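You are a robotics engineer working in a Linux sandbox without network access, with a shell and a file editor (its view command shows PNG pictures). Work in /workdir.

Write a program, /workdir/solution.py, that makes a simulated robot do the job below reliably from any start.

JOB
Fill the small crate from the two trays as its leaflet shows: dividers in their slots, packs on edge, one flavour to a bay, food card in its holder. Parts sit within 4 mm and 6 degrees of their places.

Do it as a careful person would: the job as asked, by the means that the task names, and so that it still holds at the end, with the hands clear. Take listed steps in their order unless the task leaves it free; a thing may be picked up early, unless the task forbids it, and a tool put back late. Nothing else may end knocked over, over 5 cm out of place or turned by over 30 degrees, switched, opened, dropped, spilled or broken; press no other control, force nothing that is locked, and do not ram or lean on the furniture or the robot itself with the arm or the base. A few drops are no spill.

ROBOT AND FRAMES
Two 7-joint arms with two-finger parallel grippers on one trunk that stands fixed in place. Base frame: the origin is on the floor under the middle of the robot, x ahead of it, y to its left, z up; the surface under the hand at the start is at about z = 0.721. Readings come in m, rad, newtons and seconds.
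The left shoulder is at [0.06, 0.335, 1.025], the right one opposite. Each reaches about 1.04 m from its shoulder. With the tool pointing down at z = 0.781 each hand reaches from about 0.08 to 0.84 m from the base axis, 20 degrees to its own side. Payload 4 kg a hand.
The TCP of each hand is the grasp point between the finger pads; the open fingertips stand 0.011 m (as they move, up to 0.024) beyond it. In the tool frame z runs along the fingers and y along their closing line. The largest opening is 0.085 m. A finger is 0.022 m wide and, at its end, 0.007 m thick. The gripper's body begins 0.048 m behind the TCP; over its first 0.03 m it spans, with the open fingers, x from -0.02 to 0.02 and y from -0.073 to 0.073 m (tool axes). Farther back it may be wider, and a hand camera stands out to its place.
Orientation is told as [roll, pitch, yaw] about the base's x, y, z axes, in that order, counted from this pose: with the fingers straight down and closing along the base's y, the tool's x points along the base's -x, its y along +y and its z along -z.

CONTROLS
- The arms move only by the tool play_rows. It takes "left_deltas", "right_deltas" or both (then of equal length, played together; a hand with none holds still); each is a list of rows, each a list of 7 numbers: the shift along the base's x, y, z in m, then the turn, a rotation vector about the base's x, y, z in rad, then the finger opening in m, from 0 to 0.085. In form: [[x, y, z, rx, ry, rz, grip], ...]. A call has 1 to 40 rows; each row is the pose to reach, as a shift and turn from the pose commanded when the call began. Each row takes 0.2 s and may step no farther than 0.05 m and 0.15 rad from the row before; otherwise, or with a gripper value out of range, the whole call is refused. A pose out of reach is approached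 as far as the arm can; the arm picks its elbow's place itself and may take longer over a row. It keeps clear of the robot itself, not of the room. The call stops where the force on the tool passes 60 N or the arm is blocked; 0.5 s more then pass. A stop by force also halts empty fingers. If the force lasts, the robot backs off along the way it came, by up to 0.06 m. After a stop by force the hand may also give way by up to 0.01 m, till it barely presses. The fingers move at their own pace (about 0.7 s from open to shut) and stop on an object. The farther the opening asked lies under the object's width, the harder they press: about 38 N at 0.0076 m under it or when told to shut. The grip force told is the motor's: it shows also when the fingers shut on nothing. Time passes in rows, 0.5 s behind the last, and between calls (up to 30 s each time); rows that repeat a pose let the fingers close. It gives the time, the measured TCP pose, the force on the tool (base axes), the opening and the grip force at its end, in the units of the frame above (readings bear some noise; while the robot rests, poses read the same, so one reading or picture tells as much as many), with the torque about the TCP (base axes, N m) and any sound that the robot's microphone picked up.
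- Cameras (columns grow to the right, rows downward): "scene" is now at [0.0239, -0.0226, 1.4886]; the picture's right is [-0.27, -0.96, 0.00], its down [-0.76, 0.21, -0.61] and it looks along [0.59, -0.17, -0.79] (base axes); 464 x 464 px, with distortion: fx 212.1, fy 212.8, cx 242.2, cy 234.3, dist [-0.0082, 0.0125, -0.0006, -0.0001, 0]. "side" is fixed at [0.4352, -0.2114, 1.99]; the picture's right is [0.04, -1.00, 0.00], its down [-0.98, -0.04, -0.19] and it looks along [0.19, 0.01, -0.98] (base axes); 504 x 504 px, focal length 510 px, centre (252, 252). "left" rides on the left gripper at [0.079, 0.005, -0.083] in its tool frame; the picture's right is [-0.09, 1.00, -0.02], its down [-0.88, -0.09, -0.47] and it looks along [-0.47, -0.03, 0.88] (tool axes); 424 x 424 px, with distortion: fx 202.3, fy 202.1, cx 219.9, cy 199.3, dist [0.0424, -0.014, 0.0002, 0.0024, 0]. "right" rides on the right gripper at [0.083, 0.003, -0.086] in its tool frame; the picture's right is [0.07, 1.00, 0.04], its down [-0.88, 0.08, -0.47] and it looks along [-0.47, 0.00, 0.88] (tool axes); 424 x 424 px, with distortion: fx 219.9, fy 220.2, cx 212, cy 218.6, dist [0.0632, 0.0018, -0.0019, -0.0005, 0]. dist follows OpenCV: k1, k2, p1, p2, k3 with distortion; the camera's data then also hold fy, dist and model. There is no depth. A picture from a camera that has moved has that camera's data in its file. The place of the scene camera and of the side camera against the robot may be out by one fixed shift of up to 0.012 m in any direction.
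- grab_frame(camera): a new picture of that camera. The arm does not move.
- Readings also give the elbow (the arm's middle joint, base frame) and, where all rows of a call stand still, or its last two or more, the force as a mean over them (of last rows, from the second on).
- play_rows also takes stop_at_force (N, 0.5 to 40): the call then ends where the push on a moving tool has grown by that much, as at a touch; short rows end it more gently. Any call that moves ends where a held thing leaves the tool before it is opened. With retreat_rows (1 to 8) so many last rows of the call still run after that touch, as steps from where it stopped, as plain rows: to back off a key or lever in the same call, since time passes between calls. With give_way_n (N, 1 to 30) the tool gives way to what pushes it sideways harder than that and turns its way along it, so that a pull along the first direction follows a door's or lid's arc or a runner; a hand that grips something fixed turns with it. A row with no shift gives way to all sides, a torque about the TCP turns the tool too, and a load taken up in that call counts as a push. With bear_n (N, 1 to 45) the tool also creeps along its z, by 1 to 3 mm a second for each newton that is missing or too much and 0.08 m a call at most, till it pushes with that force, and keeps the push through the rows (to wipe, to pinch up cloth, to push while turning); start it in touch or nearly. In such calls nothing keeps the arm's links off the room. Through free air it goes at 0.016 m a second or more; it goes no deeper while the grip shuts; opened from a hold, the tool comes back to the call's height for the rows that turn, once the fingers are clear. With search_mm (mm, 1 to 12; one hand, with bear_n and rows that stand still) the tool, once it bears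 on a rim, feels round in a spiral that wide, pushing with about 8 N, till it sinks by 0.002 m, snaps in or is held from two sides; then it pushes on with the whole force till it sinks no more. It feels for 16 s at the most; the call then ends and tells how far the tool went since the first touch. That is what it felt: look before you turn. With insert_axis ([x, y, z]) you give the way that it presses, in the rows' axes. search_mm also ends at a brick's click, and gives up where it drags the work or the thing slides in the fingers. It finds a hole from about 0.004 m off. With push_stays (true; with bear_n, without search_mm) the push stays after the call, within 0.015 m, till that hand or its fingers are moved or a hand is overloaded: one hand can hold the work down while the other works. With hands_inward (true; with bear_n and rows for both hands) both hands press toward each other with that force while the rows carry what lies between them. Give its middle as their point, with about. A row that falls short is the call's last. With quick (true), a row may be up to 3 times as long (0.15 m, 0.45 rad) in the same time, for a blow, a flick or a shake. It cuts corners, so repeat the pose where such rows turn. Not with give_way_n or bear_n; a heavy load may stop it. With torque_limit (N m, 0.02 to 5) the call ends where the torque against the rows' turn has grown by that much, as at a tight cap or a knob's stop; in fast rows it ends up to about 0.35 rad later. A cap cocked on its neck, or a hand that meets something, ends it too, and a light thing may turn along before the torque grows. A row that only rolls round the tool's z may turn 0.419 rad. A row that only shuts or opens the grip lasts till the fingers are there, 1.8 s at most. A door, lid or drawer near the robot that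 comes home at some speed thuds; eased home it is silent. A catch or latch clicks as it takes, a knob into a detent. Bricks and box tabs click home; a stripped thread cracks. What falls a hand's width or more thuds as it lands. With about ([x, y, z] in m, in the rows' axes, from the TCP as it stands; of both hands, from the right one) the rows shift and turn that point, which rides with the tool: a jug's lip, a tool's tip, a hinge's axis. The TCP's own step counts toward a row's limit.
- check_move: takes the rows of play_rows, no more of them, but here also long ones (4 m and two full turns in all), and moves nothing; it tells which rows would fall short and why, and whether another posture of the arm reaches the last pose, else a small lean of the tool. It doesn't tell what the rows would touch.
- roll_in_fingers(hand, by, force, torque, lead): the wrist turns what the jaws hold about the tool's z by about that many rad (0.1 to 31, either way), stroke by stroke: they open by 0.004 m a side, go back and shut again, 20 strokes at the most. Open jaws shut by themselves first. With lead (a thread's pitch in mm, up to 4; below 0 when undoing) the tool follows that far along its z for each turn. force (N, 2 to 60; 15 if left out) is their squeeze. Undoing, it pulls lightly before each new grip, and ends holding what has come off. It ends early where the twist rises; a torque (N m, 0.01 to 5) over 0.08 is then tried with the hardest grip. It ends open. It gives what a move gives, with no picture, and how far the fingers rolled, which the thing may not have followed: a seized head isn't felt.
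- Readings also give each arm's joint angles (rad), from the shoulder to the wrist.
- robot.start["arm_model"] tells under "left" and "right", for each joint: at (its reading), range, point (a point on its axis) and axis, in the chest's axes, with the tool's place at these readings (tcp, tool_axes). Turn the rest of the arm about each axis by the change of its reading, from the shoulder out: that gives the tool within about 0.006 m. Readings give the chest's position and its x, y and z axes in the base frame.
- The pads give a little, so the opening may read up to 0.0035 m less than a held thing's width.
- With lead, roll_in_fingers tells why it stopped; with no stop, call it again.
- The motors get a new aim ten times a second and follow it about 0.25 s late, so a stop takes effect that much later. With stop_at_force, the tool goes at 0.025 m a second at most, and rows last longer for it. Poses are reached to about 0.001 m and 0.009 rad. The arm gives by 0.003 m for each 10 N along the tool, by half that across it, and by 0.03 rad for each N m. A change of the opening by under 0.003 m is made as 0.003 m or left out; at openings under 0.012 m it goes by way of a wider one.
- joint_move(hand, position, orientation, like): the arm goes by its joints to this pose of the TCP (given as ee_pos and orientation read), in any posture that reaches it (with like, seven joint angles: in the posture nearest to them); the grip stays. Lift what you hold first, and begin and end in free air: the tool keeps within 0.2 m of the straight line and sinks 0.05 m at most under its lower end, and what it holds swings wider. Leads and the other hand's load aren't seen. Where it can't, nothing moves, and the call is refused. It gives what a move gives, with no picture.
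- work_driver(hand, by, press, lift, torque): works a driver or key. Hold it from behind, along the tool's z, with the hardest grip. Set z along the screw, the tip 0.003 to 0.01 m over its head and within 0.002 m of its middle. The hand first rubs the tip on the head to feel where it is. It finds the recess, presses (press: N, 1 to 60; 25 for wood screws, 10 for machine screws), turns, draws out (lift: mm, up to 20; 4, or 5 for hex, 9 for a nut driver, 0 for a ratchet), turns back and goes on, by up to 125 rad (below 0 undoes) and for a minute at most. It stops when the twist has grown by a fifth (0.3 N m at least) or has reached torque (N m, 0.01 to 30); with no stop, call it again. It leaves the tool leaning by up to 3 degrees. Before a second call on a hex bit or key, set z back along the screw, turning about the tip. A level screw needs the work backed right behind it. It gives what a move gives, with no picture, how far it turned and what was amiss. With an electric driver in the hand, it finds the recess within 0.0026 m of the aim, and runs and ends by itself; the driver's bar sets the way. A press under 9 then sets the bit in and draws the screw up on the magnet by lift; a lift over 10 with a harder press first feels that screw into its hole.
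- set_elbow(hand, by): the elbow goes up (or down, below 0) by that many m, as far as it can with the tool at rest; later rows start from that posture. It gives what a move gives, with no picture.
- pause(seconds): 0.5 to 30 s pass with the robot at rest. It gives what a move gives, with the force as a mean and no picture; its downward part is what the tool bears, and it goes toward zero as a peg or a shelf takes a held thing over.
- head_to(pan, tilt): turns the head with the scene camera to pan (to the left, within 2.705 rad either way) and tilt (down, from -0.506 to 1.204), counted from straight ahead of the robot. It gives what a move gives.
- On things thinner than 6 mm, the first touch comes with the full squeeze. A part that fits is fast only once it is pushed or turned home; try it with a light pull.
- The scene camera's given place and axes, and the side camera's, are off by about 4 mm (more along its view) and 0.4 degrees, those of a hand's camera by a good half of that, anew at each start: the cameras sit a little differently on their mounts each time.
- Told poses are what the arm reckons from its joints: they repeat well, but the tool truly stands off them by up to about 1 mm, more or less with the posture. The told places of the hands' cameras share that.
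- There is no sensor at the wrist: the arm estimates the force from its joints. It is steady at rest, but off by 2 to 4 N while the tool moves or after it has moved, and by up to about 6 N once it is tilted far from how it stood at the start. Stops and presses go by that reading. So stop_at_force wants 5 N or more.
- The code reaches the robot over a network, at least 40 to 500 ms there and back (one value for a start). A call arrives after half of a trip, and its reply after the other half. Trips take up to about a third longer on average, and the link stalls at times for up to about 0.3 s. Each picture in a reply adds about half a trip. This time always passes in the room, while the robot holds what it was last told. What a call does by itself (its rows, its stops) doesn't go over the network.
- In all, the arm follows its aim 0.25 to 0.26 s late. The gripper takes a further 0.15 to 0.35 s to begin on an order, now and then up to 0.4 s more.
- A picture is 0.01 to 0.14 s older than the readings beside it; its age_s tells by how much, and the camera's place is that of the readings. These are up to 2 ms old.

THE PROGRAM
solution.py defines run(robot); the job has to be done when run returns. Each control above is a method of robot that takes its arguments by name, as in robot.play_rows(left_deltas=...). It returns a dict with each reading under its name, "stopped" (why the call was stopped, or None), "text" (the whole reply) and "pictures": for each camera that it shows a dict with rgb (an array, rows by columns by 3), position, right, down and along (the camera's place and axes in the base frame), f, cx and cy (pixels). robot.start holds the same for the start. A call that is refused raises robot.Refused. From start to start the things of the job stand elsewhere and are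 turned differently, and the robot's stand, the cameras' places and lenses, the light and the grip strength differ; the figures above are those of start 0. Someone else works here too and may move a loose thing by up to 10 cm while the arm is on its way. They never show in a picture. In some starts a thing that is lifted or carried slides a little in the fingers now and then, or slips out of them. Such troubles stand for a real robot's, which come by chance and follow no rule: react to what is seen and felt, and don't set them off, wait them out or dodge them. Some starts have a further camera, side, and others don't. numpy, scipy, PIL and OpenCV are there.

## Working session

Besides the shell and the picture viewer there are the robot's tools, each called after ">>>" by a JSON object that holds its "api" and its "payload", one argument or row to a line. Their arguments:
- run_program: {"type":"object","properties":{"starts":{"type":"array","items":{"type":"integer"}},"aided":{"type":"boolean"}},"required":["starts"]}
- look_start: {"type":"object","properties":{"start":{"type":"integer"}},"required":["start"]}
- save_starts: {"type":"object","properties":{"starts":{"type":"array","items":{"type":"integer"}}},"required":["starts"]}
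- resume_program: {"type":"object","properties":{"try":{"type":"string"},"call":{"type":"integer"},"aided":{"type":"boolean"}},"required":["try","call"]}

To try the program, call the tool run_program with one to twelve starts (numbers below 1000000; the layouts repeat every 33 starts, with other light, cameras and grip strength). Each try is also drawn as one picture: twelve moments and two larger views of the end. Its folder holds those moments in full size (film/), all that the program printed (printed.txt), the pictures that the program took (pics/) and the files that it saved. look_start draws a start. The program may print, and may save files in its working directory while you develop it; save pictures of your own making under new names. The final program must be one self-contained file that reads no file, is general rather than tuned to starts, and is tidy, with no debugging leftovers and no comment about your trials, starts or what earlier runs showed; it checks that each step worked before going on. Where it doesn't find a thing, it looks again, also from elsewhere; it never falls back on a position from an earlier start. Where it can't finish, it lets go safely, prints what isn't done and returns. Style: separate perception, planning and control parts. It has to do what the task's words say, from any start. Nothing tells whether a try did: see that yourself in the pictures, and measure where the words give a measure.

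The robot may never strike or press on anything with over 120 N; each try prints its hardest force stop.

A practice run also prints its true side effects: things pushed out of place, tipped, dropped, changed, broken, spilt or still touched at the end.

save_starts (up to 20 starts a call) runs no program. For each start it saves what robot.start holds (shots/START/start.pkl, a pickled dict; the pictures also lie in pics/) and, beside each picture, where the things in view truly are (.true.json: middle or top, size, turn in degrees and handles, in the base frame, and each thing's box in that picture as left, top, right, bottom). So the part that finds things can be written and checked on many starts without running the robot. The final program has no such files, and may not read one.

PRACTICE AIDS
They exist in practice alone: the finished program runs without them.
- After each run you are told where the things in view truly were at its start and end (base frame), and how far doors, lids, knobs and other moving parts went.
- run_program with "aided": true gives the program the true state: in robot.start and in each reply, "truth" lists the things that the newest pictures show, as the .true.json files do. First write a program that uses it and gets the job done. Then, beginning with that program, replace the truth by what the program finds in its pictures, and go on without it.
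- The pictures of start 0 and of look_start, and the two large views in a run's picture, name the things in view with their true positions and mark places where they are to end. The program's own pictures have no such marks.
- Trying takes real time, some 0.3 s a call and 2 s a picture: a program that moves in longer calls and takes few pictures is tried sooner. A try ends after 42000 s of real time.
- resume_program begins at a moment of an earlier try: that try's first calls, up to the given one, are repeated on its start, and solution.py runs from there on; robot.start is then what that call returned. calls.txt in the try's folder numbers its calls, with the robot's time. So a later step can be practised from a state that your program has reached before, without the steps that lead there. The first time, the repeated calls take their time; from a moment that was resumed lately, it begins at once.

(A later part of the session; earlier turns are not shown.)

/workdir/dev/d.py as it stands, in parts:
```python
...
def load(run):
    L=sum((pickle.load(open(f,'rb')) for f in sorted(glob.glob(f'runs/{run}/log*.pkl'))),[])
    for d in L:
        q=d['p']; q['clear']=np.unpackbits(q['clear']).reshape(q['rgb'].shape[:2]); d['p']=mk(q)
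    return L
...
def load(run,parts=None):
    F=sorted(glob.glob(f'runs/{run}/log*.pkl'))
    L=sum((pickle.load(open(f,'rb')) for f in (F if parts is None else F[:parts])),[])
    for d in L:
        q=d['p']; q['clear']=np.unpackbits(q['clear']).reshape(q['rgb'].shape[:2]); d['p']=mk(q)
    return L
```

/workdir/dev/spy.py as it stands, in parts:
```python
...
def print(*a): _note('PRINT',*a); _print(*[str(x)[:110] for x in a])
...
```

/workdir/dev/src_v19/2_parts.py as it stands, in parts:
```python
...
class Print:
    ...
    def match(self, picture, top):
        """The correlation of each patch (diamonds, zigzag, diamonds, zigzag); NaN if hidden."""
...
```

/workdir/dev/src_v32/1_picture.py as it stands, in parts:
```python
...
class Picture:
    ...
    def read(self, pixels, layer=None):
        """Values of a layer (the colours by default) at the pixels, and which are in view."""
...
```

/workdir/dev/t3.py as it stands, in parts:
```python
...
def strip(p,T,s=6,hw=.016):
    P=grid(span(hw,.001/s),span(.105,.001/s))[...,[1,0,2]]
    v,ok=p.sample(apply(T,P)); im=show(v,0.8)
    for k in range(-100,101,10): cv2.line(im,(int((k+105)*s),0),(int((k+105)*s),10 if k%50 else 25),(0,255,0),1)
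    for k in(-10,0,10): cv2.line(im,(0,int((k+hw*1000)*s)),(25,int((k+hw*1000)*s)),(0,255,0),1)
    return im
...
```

```bash
cd /workdir && cat dev/spy.py dev/x14.py dev/xlib.py; cat src/4_reach.py src/5_plan.py
```

```text
# ---- development logging ----
import pickle as _pk, traceback as _tb, time as _time
_LOG=[]; _STATE={}
def _un(p):
    d={k:v for k,v in p.__dict__.items() if k!='grey'}; d['rgb']=d['rgb'].astype(np.uint8); d['clear']=np.packbits(d['clear']>.5); return d
def _v(m): return '%.1f %.1f %.1f|%.1f %.1f %.1f'%(*(m[:3,3]*1e3),*(angles_of(m)/DEG))
def _note(*a): _STATE['f'].write(' '.join(str(x) for x in a)+'\n'); _STATE['f'].flush()
def _ttop(t):
    h={'card divider':.031,'food card':.035}.get(t['name'],.044)
    return pose(np.array(t['centre'])+[0,0,h],t['yaw']*DEG)
def _true(top):
    T=[t for t in _STATE.get('truth') or [] if 'crate' not in t['name']]
    if not T: return ''
    t=min(T,key=lambda t:distance(_ttop(t),top))
    if distance(_ttop(t),top)>.02: return ''
    return ' TRUE %s %s t%s'%(t['name'][:4],_v(relative(top,facing(_ttop(t),top))),t.get('tilt'))
class _Spy:
    def __init__(s,r): s._r=r; s.start=r.start; s.Refused=r.Refused; s.n=0
    def __getattr__(s,k):
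        f=getattr(s._r,k)
        def g(**kw):
            r=f(**kw); s.n+=1; _STATE['call']=s.n
            if 'time' in r: _STATE['time']=r['time']
            if r.get('truth'): _STATE['truth']=r['truth']
            if k=='joint_move': _note('  JOINT_MOVE',s.n,kw['hand'],r['stopped'],r[kw['hand']+'_joint angles'])
            if k=='play_rows':
                _STATE.setdefault('J',[]).append(r['left_joint angles']+r['right_joint angles'])
                h='left' if 'left_deltas' in kw else 'right'
                odd=[l for l in r['text'].split('\n') if any(w in l for w in('reach','sound','thud','left the','slid'))]
                if r['stopped'] or odd: _note('  !',s.n,h,'t',r['time'],(r['stopped'] or '')[:75],[o[:90] for o in odd if o!=r['stopped']],r[h+'_contact_force'],'tip',(apply(np.linalg.inv(_STATE['bench'].crate.frame),r[h+'_ee_pos'])*1e3).round())
            return r
        return g
def _wrap(cls,name,after):
    f=getattr(cls,name)
    def g(self,*a,**k):
        r=f(self,*a,**k); after(self,r,*a,**k); return r
    setattr(cls,name,g)
def _look(self,p):
    b=_STATE.get('bench'); p.index=len(_LOG)
    _LOG.append(dict(p=_un(p),arm=self.name,time=_STATE.get('time'),call=_STATE['call'],truth=_STATE.get('truth'),crate=b.crate.frame.copy(),width=self.width,squeeze=self.squeeze,tag=_STATE.get('tag')))
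_wrap(Arm,'look',_look)
def _bench(s,r,*a):
    _STATE.update(bench=s)
    for p in s.places[:_DONE]: p.holds=p.wants
_wrap(Bench,'__init__',_bench)
_wrap(Rim,'calibrate',lambda s,r,*a:_note('calib share %.2f'%r[2]))
def _survey(s,r,*a,**k):
    _note('survey t',_STATE['time'],'crate',_v(s.crate.frame),*[np.r_[a.mount[:3]*1e3,a.mount[3:]/DEG].round(1) for a in s.arms.arms.values()])
    for sp in s.stock: _note('   ',sp.holds,_v(relative(s.crate.frame,sp.top)),_true(sp.top))
_wrap(Bench,'survey',_survey)
def _handler(s,r,b,t):
    _STATE['tag']=(t.source.holds,t.lean,t.source.top.copy(),t.target.top.copy())
    _note('T call',_STATE['call'],'t',_STATE['time'],t.source.holds,t.arm,'lean',round(t.lean/DEG),np.round(np.array(t.pick)/DEG),np.round(np.array(t.place)/DEG),(relative(b.crate.frame,t.source.top)[:2,3]*1e3).round(),'>',(relative(b.crate.frame,t.target.top)[:2,3]*1e3).round())
_wrap(Handler,'__init__',_handler)
def _flav(p,r,sp):
    k=sp.holds or sp.wants
    return ' s%.2f'%fit_pack([p],r,k,ON_THE_LEVEL).score if k in FLAVOURS else ''
def _locate(s,r,p,sp):
    _LOG[p.index].setdefault('spots',[]).append((sp.holds or sp.wants,sp.top.copy()))
    _note('  locate #%d'%p.index,sp.name or '','NONE' if r is None else _v(relative(sp.top,facing(r,sp.top)))+_flav(p,r,sp)+_true(r))
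_wrap(Bench,'locate',_locate)
_mh=Handler.measure_held
def _measure(s,p):
    x=''
    if s.shape is PACK:
        sc,t,_=fit_pack([p],p.hand@s.held,s.kind,IN_THE_FINGERS); x=_v(relative(p.hand@s.grasp,t))+' sc %.2f'%sc
    try: _mh(s,p)
    finally: _note('  held #%d'%p.index,x or _v(relative(s.grasp,s.held)),'w %.1f f %.0f'%(s.arm.width*1e3,s.arm.squeeze)+_true(s.arm.hand@s.grasp))
Handler.measure_held=_measure
_fc=Bench.follow_crate
def _follow(s,p,*a):
    c=s.crate.frame; r=_fc(s,p,*a); _note('  crate #%d'%p.index,r,_v(relative(c,s.crate.frame)),*RIM.support(p,s.crate.frame)); return r
Bench.follow_crate=_follow
def _moved(s,r,*t,**k):
    if r: _STATE.setdefault('err',[]).append((distance(s.hand,t[-1])*1e3,np.linalg.norm(turn_between(s.hand,t[-1]))/DEG,k.get('step',.036)))
_wrap(Arm,'move',_moved)
_wrap(Arm,'close_gently',lambda s,r,o:_note('  grip %.1f: %.1f/%.1f'%(o*1e3,s.width*1e3,s.squeeze),'' if r else 'STOP'))
_print=print
def print(*a): _note('PRINT',*a); _print(*[str(x)[:110] for x in a])
_run=run
def run(robot):
    _STATE['f']=open('notes.txt','w'); _STATE['call']=0
    try: _run(_Spy(robot))
    except Exception: _note(_tb.format_exc()); _print(_tb.format_exc()[-200:])
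    e=np.array(_STATE['err']); J=np.array(_STATE['J']).reshape(-1,7); _note('joints',J.min(0).round(1),J.max(0).round(1))
    _note('end t',_STATE.get('time'),'cpu',_time.process_time(),'err',[(k,np.percentile(e[e[:,2]==k,:2],[50,100],axis=0).round(2).ravel().tolist()) for k in (.005,.036) if (e[:,2]==k).any()])
    for i in range(0,len(_LOG),50): _pk.dump(_LOG[i:i+50],open('log%02d.pkl'%(i//50),'wb'))

SEQ={'E':(1.5,[18.3,18.3,18.7,19.1,19.5,19.9,20.1,20.1]),'J':(0,[18.3,19.5,19.5]),'K':(0,[19.2,20.2,20.2])}
def close(a,s,G):
    t=a.reply['time']; R=[[0,0,s*1e-3*((len(G)-1-i)%2),0,0,0,float(g)/1e3] for i,g in enumerate(G)]
    a.reply=a.robot.play_rows(**{a.name+'_deltas':R}); a.stopped=a.reply['stopped'] or ''; a.opening=G[-1]/1e3
    if a.stopped: a.aim=a.hand
    return a.reply['time']-t
NAMES=list(SEQ)
def run(robot):
    arms=Arms(robot); b=Bench(robot,arms); F=open('x.txt','w')
    a=arms.arms['left']; o=[]
    for s in (.4,.6,.9,1.1,1.5,2.1):
        close(a,0,[34]); o.append('%.1f:%.1f'%(s,close(a,s,SEQ['E'][1])))
    print('step t0',*o,file=F)
    b.survey(); P=Planner(b.crate.frame); n=int(b.crate.frame[0,3]*1e3)
    for sp in b.stock:
        if sp.shape is not PACK or sp.holds in (None,'chocolate'): continue
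        o=[(lean,arm,P.way(sp,arm,lean,P.UPRIGHT)) for lean in P.LEANS for arm in SIDES]; o=[x for x in o if x[2]]
        if not o: continue
        lean,arm,(_,way)=o[0]; a=arms.use(arm); at=stations(sp.top,PACK,lean,way,b.crate.frame)
        a.travel(at.above,arms.height,.034); a.move(at.above,at.astride,step=.005,stop_at_force=10)
        n+=1; name=NAMES[n%len(NAMES)]; out=[]; H=at.astride
        for k in range(8):
            dt=close(a,*SEQ[name]); bad='left' in a.stopped
            if k==0 and not bad and a.move(raised(H,.012),step=.012):
                robot.pause(seconds=6); a.move(H,step=.005,stop_at_force=8)
            a.reply=robot.pause(seconds=1.5)
            out.append('%.1f/%.0f%s'%(a.width*1e3,a.squeeze,'!'*bad) if k==0 or bad or a.squeeze<2 else '%.0f'%a.squeeze)
            if bad or a.squeeze<2: break
            close(a,0,[34])
        print(name,'t%.1f'%dt,sp.holds[:2],arm[0],*out,file=F,flush=True)
        a.set_opening(.034); a.move(at.astride,at.above,step=.005)
import numpy as np, cv2, pickle, time
from scipy.spatial.transform import Rotation as Rot
R0=np.diag([-1.,1.,-1.])
def Rz(a): return Rot.from_rotvec([0,0,a]).as_matrix()
def Ry(a): return Rot.from_rotvec([0,a,0]).as_matrix()
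def Rx(a): return Rot.from_rotvec([a,0,0]).as_matrix()
def rpy2R(o): return Rot.from_euler('xyz',o).as_matrix()@R0
def R2rpy(R): return Rot.from_matrix(R@R0).as_euler('xyz')
D=np.pi/180
class X:
    def __init__(s,robot):
        s.r=robot; s.last=robot.start; s.n=0; s.log=[]
        s.cmd={h:(np.array(robot.start[h+'_ee_pos']),rpy2R(robot.start[h+'_orientation'])) for h in('left','right')}
        s.grip={h:min(0.085,robot.start[h+'_gripper_width']) for h in('left','right')}
    def pose(s,h): return np.array(s.last[h+'_ee_pos']),rpy2R(s.last[h+'_orientation'])
    def rows(s,h,p,R,g,step=0.045,rstep=0.14):
        p0,Ra=s.cmd[h]
        rv=Rot.from_matrix(R@Ra.T).as_rotvec(); d=np.array(p)-p0
        n=int(max(1,np.ceil(np.linalg.norm(d)/step),np.ceil(np.linalg.norm(rv)/rstep)))
        return [[float(v) for v in(*(d*k/n),*(rv*k/n),g)] for k in range(1,n+1)]
    def go(s,h,p=None,R=None,g=None,step=0.045,rstep=0.14,hold=1,**kw):
        p=s.cmd[h][0] if p is None else np.array(p,float); R=s.cmd[h][1] if R is None else R
        g=s.grip[h] if g is None else g
        rows=s.rows(h,p,R,g,step,rstep); rows+=[rows[-1]]*hold
        t=time.time()
        r=s.r.play_rows(**{h+'_deltas':rows},**kw); s.last=r; s.grip[h]=g
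        pm,Rm=s.pose(h)
        e=(pm-p)*1000; er=Rot.from_matrix(Rm@R.T).as_rotvec()/D
        print(h,'t=%.1f'%r['time'],'to',p.round(4),'err',e.round(1),er.round(2),'F',r[h+'_contact_force'],'w',r[h+'_gripper_width'],r[h+'_grasp_force'],'stop',r['stopped'],list(r.get('pictures',{})),'q',r[h+'_joint angles'],'%.1fs'%(time.time()-t))
        if r['stopped'] or np.linalg.norm(e)>4: print(r['text']); s.cmd[h]=(pm,Rm)
        else: s.cmd[h]=(p,R)
        return r
    def pic(s,c,name=None):
        r=s.r.grab_frame(camera=c); s.n+=1
        d=dict(r); d['name']=name or str(s.n); d['cam']=c; d['read']={k:v for k,v in s.last.items() if k not in('pictures','truth')}
        s.log.append(d); pickle.dump(s.log,open('log.pkl','wb'))
        return r
def crate_frame(truth):
    cr=[t for t in truth if 'crate' in t['name']][0]
    a=(cr['yaw']+90)*D; o=np.array(cr['centre']); o[2]-=0.05
    return o,Rz(a)

F=lambda yaw,lean=0,side=0:Rx(side*D)@Ry(-lean*D)@Rz(yaw*D)@R0
def unwind(x,h,C):
    q7=x.last[h+'_joint angles'][6]; sg=(-1 if h=='right' else 1)*np.sign(q7)
    x.go(h,None,C@F(90*sg),hold=0); x.go(h,None,C@F(180),hold=0)
# ======================================================================================
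# Planning: reach and views
# ======================================================================================

def wrist_of(hand):
    return hand[:3, 3] + hand[:3, 2] * HAND_LENGTH


def reachable(arm, hand, crate=None, margin=0.006):
    """Whether the arm, elbow up, holds this hand pose within its joints' ranges."""
    wrist = wrist_of(hand)
    line = wrist - SHOULDERS[arm]
    length = np.linalg.norm(line)
    if not 0.30 < length < UPPER_ARM + FOREARM - margin:
        return False
    if crate is not None and not inside_workspace(apply(np.linalg.inv(crate), wrist)):
        return False
    line = line / length
    up = np.array([0, 0, 1.0]) - line * line[2]
    along = (UPPER_ARM ** 2 - FOREARM ** 2 + length ** 2) / (2 * length)
    rise = np.sqrt(max(UPPER_ARM ** 2 - along ** 2, 0))
    forearm = (line * (length - along) - up / np.linalg.norm(up) * rise) / FOREARM
    x, y, z = forearm @ hand[:3, :3]
    bend, roll = np.arccos(np.clip(-z, -1, 1)), np.arctan2(y, x)
    return 20 * DEG < bend < 110 * DEG and abs(roll) < 140 * DEG


def inside_workspace(point):
    """The room over the rack, the trays and the crate, for a wrist (crate's frame)."""
    return point[0] < 0.14 and -0.50 < point[1] < 0.62


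def view_pose(arm, target, heading, standoff, lean, crate):
    """A hand pose whose camera sees the target, tipped no more than the arm's reach asks."""
    away = (target - SHOULDERS[arm]) * (1, 1, 0)
    axis = np.cross(away / np.linalg.norm(away), (0, 0, 1))
    for tip in np.arange(0, 56, 2) * DEG:
        hand = pose(target, heading, lean=lean)
        hand[:3, :3] = Rotation.from_rotvec(axis * tip).as_matrix() @ hand[:3, :3]
        hand = hand @ pose((-0.04, 0, standoff))
        hand[2, 3] = max(hand[2, 3], target[2] + 0.06)
        if reachable(arm, hand, crate, margin=0.015):
            return hand
    return None


def sighting_poses(arm, hover, picture, crate):
    """Hand poses level with the hovering one that show a long and a short side of the rim.

    The picture tells what the gripper and its load hide. The nearest poses come first.
    """
    points = apply(crate, grid(np.linspace(-0.12, 0, 7), span(0.2, 0.02))).reshape(-1, 3)
    for shift in sorted((points - hover[:3, 3]) * (1, 1, 0), key=np.linalg.norm):
        hand = shifted(hover, shift)
        if (reachable(arm, hand, margin=0.002)
                and RIM.in_view(picture, picture.hand @ relative(hand, crate)).min() >= 52):
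            yield hand


def parking_pose(arm):
    """Out of the other arm's way, with the upper arm well off the upright, where it may flip."""
    return pose((0.35, SHOULDERS[arm][1] * 1.5, 1.0), lean=-15 * DEG)


# ======================================================================================
# Planning: grasps and routes
# ======================================================================================

@dataclass(eq=False)
class Carrier:
    """The crate, a tray, or the footing of a single divider or card."""
    frame: np.ndarray
    is_tray: bool = False
    spots: list = field(default_factory=list)

    def add(self, local, shape, **contents):
        self.spots.append(Spot(self, local, shape, **contents))
        return self.spots[-1]


@dataclass(eq=False)
class Spot:
    """Somewhere for a part to stand, with the kind of part that it holds and that it wants."""
    carrier: Carrier
    local: np.ndarray
    shape: Shape
    holds: str = None
    wants: str = None
    name: str = None
    nearer: "Spot" = None

    @property
    def top(self):
        return self.carrier.frame @ self.local


# For a pack that stands far off, the hand comes in tipped by `side`, tips the pack over its near
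# foot by `tilt` and grips it with `twist` left between the two. `flip` turns the hand round.
Way = namedtuple("Way", "flip side tilt twist")
Stations = namedtuple("Stations", "above astride gripping drawn lifted")
Transfer = namedtuple("Transfer", "source target arm lean pick place cost")

CLEARANCE = 0.015
HOVER = 0.04
DRAW = TRAY_RIB + 0.009


def in_hand(shape, lean):
    """The pose of a gripped part in the hand's frame."""
    return np.linalg.inv(pose((0, 0, -shape.grip_depth), lean=lean))


def stations(top, shape, lean, way, crate):
    """The hand poses for taking the part up from this pose, or for setting it down there."""
    top = top @ pose(heading=way.flip)
    half = (0, 0, -shape.grip_depth / 2)
    foot = np.array([0, -np.sign(way.side) * shape.thickness / 2, -shape.height])
    tipped = top @ pose(foot, side=way.tilt) @ pose(-foot)
    astride = top @ pose(half, side=way.side) @ pose(half, lean=lean)
    gripping = tipped @ pose(half, side=way.twist) @ pose(half, lean=lean)
    above = shifted(astride, (top @ pose(side=way.side))[:3, 2] * (HOVER + shape.grip_depth))
    drawn = shifted(gripping, tipped[:3, 2] * DRAW)
    rise = crate[2, 3] + RIM_HEIGHT + CLEARANCE + shape.height - top[2, 3] - DRAW
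    along = (top @ pose(side=way.tilt + way.twist))[:3, 2]
    return Stations(above, astride, gripping, drawn, shifted(drawn, along * rise / along[2]))


class Planner:
    """Finds the transfers that bring a part to its place, by way of free spots if need be."""

    LEANS = np.arange(0, 46, 5) * DEG

    # The most side, tilt and twist, in degrees, for setting down and for taking up.
    UPRIGHT, INTO_TRAY = (0, 0, 0), (4, 4, 0)
    HEMMED_IN, FREE_TO_TIP, STANDING_FREE = (8, 4, 2), (28, 11, 12), (22, 0, 16)

    def __init__(self, crate):
        self.crate = crate
        self.way = cache(self._way)
        self.transfer = cache(self._transfer)

    def _way(self, spot, arm, lean, limits):
        """The cost and the least tipped way to reach the spot."""
        most_side, most_tilt, most_twist = limits
        options = []
        for flip in (0, np.pi):
            across = (spot.top @ pose(heading=flip))[:3, 1]
            unit = np.sign(across @ (spot.top[:3, 3] - SHOULDERS[arm])) * DEG

            def reaches(which, *degrees):
                way = Way(flip, *(unit * np.array(degrees)))
                return all(reachable(arm, hand, self.crate) for hand in
                           stations(spot.top, spot.shape, lean, way, self.crate)[which])

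            grips = [(min(tip, most_tilt), max(tip - most_tilt, 0))
                     for tip in range(most_tilt + most_twist + 1)]
            grip = next((g for g in grips if reaches(slice(2, 5), sum(g), *g)), None)
            side = grip and next((side for side in range(sum(grip), most_side + 1)
                                  if reaches(slice(2), side, *grip)), None)
            if side is not None:
                options.append((0.1 * (side + grip[0]) + 0.6 * grip[1],
                                Way(flip, *(unit * np.array([side, *grip])))))
        return min(options, default=None)

    def _transfer(self, source, target, free_to_tip):
        if source.carrier.is_tray:
            limits = self.FREE_TO_TIP if free_to_tip else self.HEMMED_IN
        else:
            limits = self.STANDING_FREE if source.shape is PACK else self.UPRIGHT
        options = []
        for arm, lean in product(SHOULDERS, self.LEANS[self.LEANS >= source.shape.least_lean]):
            place = self.way(target, arm, lean,
                             self.INTO_TRAY if target.carrier.is_tray else self.UPRIGHT)
            pick = place and self.way(source, arm, lean, limits)
            if pick:
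                stretch = sum(np.linalg.norm(spot.top[:3, 3] - SHOULDERS[arm])
                              for spot in (source, target))
                cost = 3 + pick[0] + 2 * place[0] + 2.5 * lean ** 2 + stretch
                options.append(Transfer(source, target, arm, lean, pick[1], place[1], cost))
        return min(options, key=lambda option: option.cost, default=None)

    def route(self, target, stock, stands, most=5):
        """The cheapest transfers that fill the target from the stock; None if there are none.

        Free spots of the stock may be refilled; on the stands only the wanted part may rest.
        """
        spots = stock + stands
        queue, known, order = [(0, 0, tuple(spot.holds for spot in spots), [])], set(), 0
        while queue:
            cost, _, state, route = heappop(queue)
            if route and route[-1].target is target:
                return route
            if state in known or len(route) == most:
                continue
            known.add(state)
            holds = dict(zip(spots, state))
            for source, goal in self._moves(holds, target):
                step = self.transfer(source, goal, holds.get(source.nearer) is None)
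                if step:
                    after, order = {**holds, source: None, goal: holds[source]}, order + 1
                    heappush(queue, (cost + step.cost, order,
                                     tuple(after[spot] for spot in spots), route + [step]))
        return None

    @staticmethod
    def _moves(holds, target):
        """The wanted parts may go anywhere; those in their way go to free slots of a tray."""
        free = [spot for spot, kind in holds.items() if kind is None and spot.shape is PACK]
        for source in [spot for spot, kind in holds.items() if kind == target.wants]:
            yield from ((source, goal) for goal in [target] + free * (source.shape is PACK))
            while holds.get(source.nearer) is not None:
                source = source.nearer
                yield from ((source, goal) for goal in free if goal.carrier.is_tray)


def lay_out(crate):
    """The parts' places in the leaflet's order, and the middles of the bays as stands."""
    divider_top, pack_top = CRATE_FLOOR + DIVIDER.height, CRATE_FLOOR + PACK.height
    places = [crate.add(pose((0, y, divider_top)), DIVIDER, wants=DIVIDER.name,
                        name=f"divider {number}") for number, y in enumerate(SLOTS_Y, 1)]
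    places += [crate.add(pose((0, y + (2 - number) * BAY_PITCH, pack_top)), PACK, wants=flavour,
                         name=f"{flavour} pack {number}")
               for flavour, y in zip(FLAVOURS, BAYS_Y) for number in (1, 2, 3)]
    places.append(crate.add(pose((HOLDER_X, 0, HOLDER_TOP), np.pi / 2), CARD, wants=CARD.name,
                            name=CARD.name))
    return places, [crate.add(pose((0, y, pack_top)), PACK) for y in BAYS_Y]
```

```bash
cd /workdir && python - <<'E'
import re,glob
for s in (118,120,134,137,207,200,203,211,216,222):
    L=open(f'runs/043_start{s}/notes.txt').read().split('\n')
    out=[];cur=None;S=[]
    for l in L:
        if l.startswith('T call'):
            m=re.match(r'T call (\d+) t (\S+) (.*?) (left|right) lean (\d+) \[(.*?)\] \[(.*?)\] \[(.*?)\]',l)
            p=[int(float(x)) for x in m[6].split()]
            cur=[m[3][:2],m[4][0],m[5],'' if not any(p[1:]) else 'T%d,%d,%d'%tuple(p[1:])]; out.append(cur)
        elif l.startswith('  grip'): cur.append(l.split(':')[1].strip())
        elif l.startswith('  held') and cur[0]=='di': S.append(cur[1]+re.search(r' f (\d+)',l)[1])
    print(s,S)
    if s in(118,120,134,137,207): print('   ',' | '.join(' '.join(x for x in c if x) for c in out if c[0] not in('di','fo','ch') and len(c)>4)[:900])
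    else: print('   ',' '.join(c[4] for c in out if c[0] not in('di','fo') and len(c)>4))
E
python - <<'E'
import json,glob
f=sorted(glob.glob('/workdir/shots/*/pics/*scene.true.json'))[0]
d=json.load(open(f))
print(set(t['name'] for t in (d if isinstance(d,list) else d.get('things',d))))
print((d if isinstance(d,list) else d.get('things',d))[3])
E
cat dev/xs.sh; ls runs | cut -d_ -f1 | uniq -c | tail -25 | tr '\n' ' '
```

```text
118 ['r38', 'r38', 'r38', 'r38']
    st r 25 19.6/8.2 | st r 20 20.0/7.0 | st r 45 T-1,-1,0 20.8/2.5 20.0/8.4 | pa r 15 T1,1,0 20.4/6.2 | pa r 30 20.0/6.9 | or r 45 T-10,-7,0 20.4/5.8 | va l 10 T18,11,5 20.0/6.8 | pa l 0 T-26,-11,-12 21.2/8.8 | pa r 20 20.0/5.6 | va r 10 20.4/6.5 | va r 15 20.0/7.8 | va r 30 19.6/5.4 | or r 0 20.4/7.0 | or r 0 20.0/5.1 | or r 0 20.0/6.3
120 ['r37', 'r37', 'r37', 'r37']
    st r 20 20.0/9.4 | st l 25 20.3/7.8 | pa r 15 20.3/6.1 | pa l 30 20.3/6.3 | st r 45 T-1,-1,0 20.3/7.7 | or r 45 T-9,-7,0 20.3/7.6 | or l 10 T-16,-11,-3 20.3/7.6 | pa l 5 T-24,-11,-10 20.3/8.8 | va r 5 20.3/7.5 | va r 5 20.3/6.5 | va r 25 20.3/8.1 | or r 0 20.3/6.2 | or r 0 20.3/8.3 | or r 25 T-8,-8,0 20.3/7.7
134 ['l36', 'l36', 'l36', 'r36']
    st l 0 20.4/6.7 | st l 0 20.0/0.1 18.0/0.1 20.0/0.1 | st l 0 18.4/0.1 18.0/0.1 16.8/0.0 | st l 0 18.8/0.1 17.6/0.1 19.6/0.0 | st l 0 18.8/0.2 17.6/0.1 19.6/0.0 | st l 0 18.8/0.1 17.6/0.0 20.0/0.2 | st l 0 18.8/0.1 17.6/0.2 20.0/0.1 | st l 0 18.4/0.0 17.6/0.0 17.6/0.0 | st l 0 20.8/0.0 18.0/0.0 20.0/0.0 | pa l 0 20.4/6.4 | pa l 0 20.4/8.1 | pa r 25 20.4/6.3 | va l 0 20.4/6.9 | va l 0 20.4/5.8 | va r 15 20.4/7.6 | or r 5 20.4/6.2 | or r 5 20.4/7.3 | or l 15 20.4/6.7
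137 ['l39', 'l39', 'r38', 'r39']
    st l 0 20.5/4.8 | st l 0 19.5/0.0 17.6/0.0 19.5/0.1 | st l 0 18.2/0.3 17.6/0.1 19.5/0.1 | st l 0 18.2/0.0 20.5/0.0 17.3/0.2 | st l 0 18.2/0.0 17.6/0.1 17.6/0.1 | st l 0 18.9/0.1 17.6/0.0 19.5/0.1 | st l 0 19.2/0.0 17.9/0.1 17.3/0.1 | st l 0 18.9/0.1 17.6/0.0 19.5/0.0 | st l 0 18.2/0.1 20.5/0.0 17.3/0.2 | pa l 0 20.5/5.8 | pa l 0 20.5/8.2 | pa l 0 20.5/6.1 | va l 5 19.8/7.5 | va r 10 20.5/7.0 | va r 10 20.5/6.2 | or r 5 19.8/7.3 | or r 10 T2,2,0 20.5/6.7 | or l 35 19.8/6.1
207 ['l29', 'r29', 'r29', 'r29']
    st l 0 20.8/3.9 | st l 0 20.4/5.6 | st r 15 20.8/3.4 20.4/8.0 | pa l 0 20.4/6.7 | pa r 10 20.8/2.1 20.4/6.9 | pa r 10 22.4/0.1 17.6/1.1 17.6/2.9 | va l 5 20.4/6.7 | va r 5 20.4/5.9 | va r 0 20.4/6.4 | or r 0 20.4/5.8 | or l 30 20.4/5.9 | or l 35 20.8/4.8
200 ['l32', 'l32', 'l32', 'r32']
    20.5/5.7 20.5/6.9 20.5/5.7 20.5/1.9 20.5/5.7 20.5/5.6 20.5/5.2 20.5/6.4 20.5/6.8 21.1/20.9 21.1/17.1 21.1/17.5 20.5/0.8 20.5/5.6 20.5/4.7
203 ['l17', 'l18', 'r17', 'r17']
    20.8/4.1 20.8/2.9 20.8/3.8 20.8/3.9 20.8/3.6 20.8/3.8 21.1/2.6 20.8/2.6 20.8/4.4 20.8/4.7 21.1/20.6 21.1/19.5 21.1/19.9 20.8/5.0 20.8/3.7 20.8/3.9
211 ['l18', 'r17', 'r17', 'r17']
    20.4/5.3 20.8/2.9 20.4/4.5 20.8/4.0 20.8/4.4 20.8/4.2 20.8/4.2 20.8/4.2 20.8/4.1 21.2/5.2 21.2/20.0 21.2/5.3 20.4/5.5 20.4/4.6 20.4/4.3 20.4/4.5
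216 ['l34', 'r34', 'r34', 'r34']
    20.0/7.9 20.3/5.0 20.3/5.6 20.0/7.1 20.3/7.5 20.3/5.1 20.3/5.9 20.3/7.4 20.3/5.9 21.2/18.0 21.2/18.4 21.2/18.1 20.3/5.7 20.3/5.4 20.3/7.2
222 ['l25', 'r26', 'r25', 'r26']
    20.4/5.2 20.4/4.8 19.9/0.1 20.4/0.2 20.4/5.7 20.4/5.7 20.4/5.8 20.4/5.3 20.4/5.2 21.1/16.5 21.1/16.3 21.1/17.1 21.1/17.2 20.9/3.9 20.4/5.3 20.9/3.1
{'strawberry tray pack', 'pandan tray pack', 'small blue crate', 'food card', 'orange tray pack', 'card divider', 'vanilla tray pack', 'chocolate tray pack'}
{'name': 'card divider', 'centre': [0.597, -0.099, 0.758], 'size': [0.197, 0.004, 0.062], 'yaw': -101.0, 'tilt': 0, 'foot_top_z': [0.727, 0.789], 'box': [201, 226, 248, 238]}
#!/bin/sh
cd /workdir; grep . runs/$1*/x.txt | sed 's/runs.[0-9]*_start\([0-9]*\).x.txt:\([^ ]*\) t[0-9.]*/\2 \1/' | sort
     10 019       1 020       1 021       1 022       1 023       1 024       1 025       1 026       2 027       3 028       2 029       2 030       2 031      10 032       3 033       4 034       1 035       1 036       3 037       2 038       3 039       2 040       4 041       3 042      10 043 
```

```bash
cd /workdir && for r in 027 028 029 030 031 033 034 035 036; do echo "== $r"; for d in runs/${r}_*; do echo $d $(cat $d/x.txt 2>/dev/null | wc -c) $(cat $d/printed.txt | wc -c); done; done | tr '\n' ' '; ls -la dev/x*.py | awk '{print $8,$9,$5}' | sort | tr '\n' ';'
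```

```text
== 027 runs/027_start118 0 327 runs/027_start119 0 507 == 028 runs/028_start118 0 365 runs/028_start119 0 642 runs/028_start131 0 667 == 029 runs/029_start118 0 556 runs/029_start120 0 588 == 030 runs/030_start118 0 396 runs/030_start120 0 409 == 031 runs/031_start118 0 400 runs/031_start120 0 393 == 033 runs/033_start118 2079 0 runs/033_start131 3078 0 runs/033_start134 2828 0 == 034 runs/034_start118 1070 0 runs/034_start120 1126 0 runs/034_start134 1257 0 runs/034_start137 1309 0 == 035 runs/035_start134 567 0 == 036 runs/036_start134 734 0 05:04 dev/x3.py 1853;05:04 dev/xlib.py 2597;05:10 dev/x4.py 1978;05:19 dev/x5.py 4308;13:08 dev/x2.py 1369;13:18 dev/x1.py 1465;14:24 dev/x6.py 1227;14:48 dev/x7.py 1370;15:16 dev/x8.py 1622;15:26 dev/x9.py 2338;15:39 dev/x10.py 1947;15:52 dev/x11.py 1361;16:09 dev/x12.py 1762;16:31 dev/x13.py 1937;17:01 dev/x14.py 1845;
```

```bash
cd /workdir && cat dev/x7.py | head -30; cat runs/033_start134/x.txt | cut -c1-260; echo; sed -n 1,14p dev/x8.py; cat runs/034_start134/x.txt runs/034_start137/x.txt
```

```text
def rows(a,gs,**k):
    a.reply=a.robot.play_rows(**{a.name+'_deltas':[[0,0,0,0,0,0,g/1e3] for g in gs]},**k); a.stopped=a.reply['stopped'] or ''; a.opening=gs[-1]/1e3
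def run(robot):
    arms=Arms(robot); b=Bench(robot,arms)
    b.survey(); P=Planner(b.crate.frame); F=open('x.txt','w'); n=0
    for sp in b.stock:
        if sp.shape is not PACK or sp.holds is None: continue
        o=[(lean,arm,P.way(sp,arm,lean,P.UPRIGHT)) for lean in P.LEANS for arm in SIDES]; o=[x for x in o if x[2]]
        if not o: continue
        lean,arm,(_,way)=o[0]; a=arms.use(arm); at=stations(sp.top,PACK,lean,way,b.crate.frame)
        a.travel(at.above,arms.height,.034); a.move(at.above,at.astride,step=.005,stop_at_force=10)
        c=(20.3,20.0,19.7)[n%3]; n+=sp.holds!='chocolate'; out=['c%.1f'%c]
        def rd(): out.append('%.1f/%.1f%s'%(a.width*1e3,a.squeeze,'!' if a.stopped else ''))
        for k in range(3):
            out.append('|')
            rows(a,[34]*2); rows(a,[c]*5); rd()
            if a.stopped: break
            a.move(raised(at.astride,.012),step=.012); rd()
            if a.stopped: break
            a.reply=robot.pause(seconds=6); rd()
            a.move(at.astride,step=.005,stop_at_force=8); rd()
            if a.stopped: break
        print(sp.holds[:2],arm[0],*out,file=F,flush=True)
        a.set_opening(.034); a.move(at.above,step=.005)
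va l |20.8: 21.2/0.9 21.2/0.6 21.2/0.8 |20.4: 20.8/2.3 21.2/1.0 20.8/2.4 |20.0: 20.8/3.8 20.8/4.2 20.4/0.1! |19.6: 19.2/0.1 19.2/0.1 19.2/0.1 |19.2: 19.2/0.0 19.2/0.0 19.2/0.0 |18.8: 19.2/0.0 19.2/0.1 18.8/0.0 |18.4: 18.0/0.1 18.0/0.1 18.0/0.0
st l |20.8: 21.2/1.1 21.2/0.5 21.2/0.5 |20.4: 20.8/2.1 21.2/1.3 20.8/2.8 |20.0: 20.8/3.1 20.8/3.9 20.4/0.1! |19.6: 19.2/0.1 19.2/0.1 19.2/0.0 |19.2: 19.2/0.1 19.2/0.1 19.2/0.2 |18.8: 19.2/0.0 19.2/0.1 19.2/0.1 |18.4: 18.0/0.1 18.0/0.0 18.0/0.1
pa l |20.8: 21.2/1.3 21.2/0.3 21.2/0.7 |20.4: 20.8/2.1 21.2/1.1 20.8/3.2 |20.0: 20.8/3.9 20.8/3.7 21.6/0.1! |19.6: 19.6/0.1 19.2/0.0 19.2/0.0 |19.2: 19.2/0.0 19.2/0.1 19.2/0.1 |18.8: 19.2/0.1 19.2/0.1 19.2/0.1 |18.4: 18.0/0.1 18.0/0.1 18.0/0.0
ch l |20.8: 21.2/1.0 |20.4: 21.2/3.4 |20.0: 21.2/19.3
st l |20.8: 21.2/0.7 21.2/0.3 21.2/0.8 |20.4: 20.8/2.4 21.2/0.8 20.8/2.4 |20.0: 20.8/3.6 20.8/4.2 21.6/0.1! |19.6: 19.6/0.0 19.2/0.0 19.2/0.1 |19.2: 19.2/0.0 19.2/0.0 19.2/0.0 |18.8: 19.2/0.0 18.8/0.0 18.8/0.1 |18.4: 18.0/0.1 18.8/0.1 18.8/0.1
or l |20.8: 21.2/0.7 21.2/0.7 21.2/0.5 |20.4: 20.8/2.6 21.2/0.7 20.8/2.1 |20.0: 20.8/3.5 20.8/4.3 20.4/0.1! |19.6: 19.6/0.2 19.6/0.1 19.2/0.0 |19.2: 19.2/0.0 19.2/0.1 19.2/0.0 |18.8: 19.2/0.0 19.2/0.1 19.2/0.0 |18.4: 18.0/0.0 18.0/0.1 18.0/0.0
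va l |20.8: 21.2/0.5 21.2/0.3 21.6/0.6 |20.4: 20.8/2.1 21.2/0.9 20.8/2.4 |20.0: 20.8/3.6 20.8/3.7 20.4/0.1! |19.6: 19.2/0.0 19.2/0.0 19.2/0.1 |19.2: 19.2/0.0 19.2/0.0 19.2/0.1 |18.8: 19.2/0.0 19.2/0.1 19.2/0.0 |18.4: 18.0/0.1 18.0/0.0 18.0/0.1
pa l |20.8: 21.2/1.0 21.2/0.6 21.6/0.0 |20.4: 20.8/1.6 21.2/0.3 20.8/2.2 |20.0: 20.8/3.7 20.8/3.6 20.8/3.9 |19.6: 20.8/3.3 20.8/3.4 20.8/4.0 |19.2: 19.6/0.1! |18.8: 18.4/0.1 18.4/0.0 18.4/0.1 |18.4: 18.4/0.1 18.4/0.0 18.4/0.0
or r |20.8: 21.2/0.1 21.2/0.1 21.2/0.0 |20.4: 20.8/2.2 21.2/0.6 20.8/2.4 |20.0: 20.8/4.0 20.8/4.0 20.4/0.0! |19.6: 19.2/0.1 19.2/0.1 20.0/0.0 |19.2: 19.2/0.1 19.2/0.1 19.2/0.0 |18.8: 18.8/0.2 18.8/0.1 18.8/0.0 |18.4: 18.0/0.1 18.8/0.1 18.8/0.1
or r |20.8: 21.2/0.6 21.2/0.6 21.2/0.3 |20.4: 20.8/2.1 21.2/1.6 20.8/2.3 |20.0: 20.8/3.6 20.8/3.5 20.0/0.0! |19.6: 20.0/0.0 20.0/0.1 20.0/0.0 |19.2: 18.8/0.0 18.8/0.0 18.8/0.1 |18.8: 18.8/0.1 18.8/0.0 18.8/0.1 |18.4: 18.8/0.1 18.8/0.0 18.8/0.0
pa r |20.8: 21.2/1.5 21.2/0.3 21.2/0.4 |20.4: 20.8/2.3 21.2/0.7 20.8/2.7 |20.0: 20.8/3.4 20.8/4.3 20.0/0.0! |19.6: 20.0/0.0 20.0/0.0 20.0/0.0 |19.2: 18.8/0.1 18.8/0.1 18.8/0.1 |18.8: 18.8/0.0 18.8/0.1 18.8/0.0 |18.4: 18.8/0.1 18.8/0.1 18.4/0.1
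ch r |20.8: 21.2/2.5 |20.4: 21.2/3.6 |20.0: 21.2/19.1
ch r |20.8: 21.2/1.6 |20.4: 21.2/4.3 |20.0: 21.2/18.8
va r |20.8: 21.2/1.2 21.2/0.6 21.2/0.4 |20.4: 20.8/2.7 21.2/1.0 20.8/2.7 |20.0: 20.8/3.7 20.8/3.5 20.4/0.0! |19.6: 19.2/0.0 19.2/0.0 19.2/0.0 |19.2: 19.2/0.2 19.2/0.1 19.2/0.1 |18.8: 18.8/0.0 18.8/0.1 18.8/0.0 |18.4: 18.8/0.0 18.8/0.0 18.8/0.1


import pickle
def play(a,G,dz=0,**k):
    other='left' if a.name=='right' else 'right'
    if dz: k[other+'_deltas']=[[0,0,dz*(i+1)/1e3,0,0,0,.085] for i in range(len(G))]
    a.reply=a.robot.play_rows(**{a.name+'_deltas':[[0,0,0,0,0,0,g/1e3] for g in G]},**k); a.stopped=a.reply['stopped'] or ''; a.opening=G[-1]/1e3
def run(robot):
    arms=Arms(robot); b=Bench(robot,arms)
    b.survey(); P=Planner(b.crate.frame); F=open('x.txt','w'); n=0; V=[]
    for sp in b.stock:
        if sp.shape is not PACK or sp.holds is None: continue
        o=[(lean,arm,P.way(sp,arm,lean,P.UPRIGHT)) for lean in P.LEANS for arm in SIDES]; o=[x for x in o if x[2]]
        if not o or n==6: continue
        lean,arm,(_,way)=o[0]; a=arms.use(arm); at=stations(sp.top,PACK,lean,way,b.crate.frame)
va l c20.3 | 20.8/2.5 20.8/2.9 20.8/2.6 20.8/2.7 | 21.2/1.2 20.8/0.1 20.8/0.1 20.8/0.3!
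st l c20.0 | 20.8/4.0 20.8/3.2 20.8/3.1 20.8/2.9 | 20.8/3.2 20.8/3.7 20.8/3.4 20.8/3.7 | 20.4/0.1!
pa l c19.7 | 20.4/4.1 20.4/4.3 20.4/4.0 20.4/4.3 | 20.4/3.5 20.4/3.8 20.4/4.8 20.4/3.9 | 20.4/4.2 20.4/4.3 20.4/3.8 20.4/3.9
ch l c20.3 | 21.2/3.8 21.2/3.3 21.2/3.3 21.2/3.5 | 21.2/4.1 21.2/3.6 21.2/4.2 21.2/4.1 | 21.2/4.1 21.2/3.7 21.2/3.9 21.2/3.5
st l c20.3 | 20.8/2.2 20.8/2.4 20.8/2.0 20.8/1.8 | 21.2/1.5 20.8/0.0 20.8/0.0 20.8/0.4!
or l c20.0 | 20.8/3.6 20.8/3.2 20.8/3.5 20.8/3.8 | 20.8/2.7 20.8/4.0 20.8/3.4 20.8/3.2 | 21.2/0.2!
va l c19.7 | 20.4/4.2 20.4/4.1 20.4/4.3 20.4/4.3 | 20.4/3.9 20.4/3.3 20.4/3.4 20.4/3.2 | 20.4/3.7 20.4/4.0 20.4/3.7 20.4/4.3
pa l c20.3 | 20.8/2.4 20.4/0.1 20.4/0.2 20.4/0.1!
or r c20.0 | 20.0/0.1!
or r c19.7 | 20.0/0.0!
pa r c20.3 | 20.8/3.0 20.8/3.1 20.8/3.3 20.8/2.5 | 21.2/1.7 20.8/0.0 20.8/0.1 20.8/0.1!
ch r c20.0 | 21.6/18.1 21.6/18.1 21.6/18.7 21.6/18.3 | 21.6/19.1 21.6/18.4 21.6/19.0 21.6/19.0 | 21.2/19.1 21.2/19.2 21.2/19.2 21.2/19.1
ch r c20.0 | 21.2/19.0 21.2/19.3 21.2/19.3 21.2/18.7 | 21.2/19.1 21.2/18.8 21.2/19.7 21.2/18.9 | 21.2/19.0 21.2/18.4 21.2/19.1 21.2/19.7
va r c20.0 | 20.8/2.6 20.8/2.9 20.8/3.3 20.8/2.9!
va l c20.3 | 20.8/2.7 20.8/2.1 20.8/2.5 20.8/3.0 | 21.1/1.2 20.8/0.0 20.8/0.1 21.1/1.0!
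st l c20.0 | 20.8/2.4 20.8/2.4 20.8/2.6 20.8/2.9 | 20.8/4.0 20.8/3.8 20.8/3.5 20.8/3.4 | 19.5/0.0!
pa l c19.7 | 20.8/3.6 20.8/3.5 20.8/3.7 20.8/3.4 | 20.8/4.1 20.8/3.2 20.8/3.8 20.8/4.8 | 20.5/4.4 20.5/3.9 20.5/4.4 20.5/3.7
ch l c20.3 | 21.1/3.3 21.1/3.4 21.1/3.1 21.1/3.6 | 21.1/4.0 21.1/4.5 21.1/4.4 21.1/4.3 | 21.1/4.2 21.1/4.4 21.1/3.8 21.1/4.1
st l c20.3 | 20.8/1.9 20.5/0.3 20.5/0.1 20.5/0.1!
or l c20.0 | 20.8/1.7 20.8/2.3 20.5/0.0 20.5/0.1!
pa l c19.7 | 20.5/4.1 20.5/4.5 20.5/3.4 20.5/4.5 | 20.5/4.1 20.5/4.1 20.5/4.5 20.5/3.9 | 20.5/4.4 20.5/4.6 20.5/4.7 20.5/3.7
pa l c20.3 | 20.8/2.1 20.8/2.3 20.5/0.2 20.5/0.0!
va r c20.0 | 20.8/3.1 20.8/2.5 20.8/3.4 20.8/3.1 | 20.8/3.4 20.8/4.0 20.8/3.7 20.8/3.4 | 20.8/4.1 20.5/3.8 20.5/3.9 20.8/3.9
st r c19.7 | 20.8/3.4 20.8/3.7 20.8/3.6 20.8/3.5 | 20.5/3.8 20.5/4.3 20.5/4.2 20.5/4.1 | 20.5/4.5 20.5/4.5 20.5/4.3 20.5/4.0
va r c20.3 | 20.8/2.3 20.8/0.6 20.5/0.2 20.5/0.4!
or r c20.0 | 19.5/0.0!
ch r c19.7 | 21.8/20.6 21.8/20.6 21.1/21.0 21.1/20.6 | 21.1/16.2 21.1/16.2 21.1/16.7 21.1/16.6 | 21.1/16.7 21.1/16.6 21.1/16.4 21.1/17.0
ch r c19.7 | 21.1/16.2 21.1/16.1 21.1/16.5 21.1/16.3 | 21.1/16.7 21.1/16.7 21.1/16.3 21.1/16.6 | 21.1/21.1 21.1/20.8 21.1/20.7 21.1/20.8
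```

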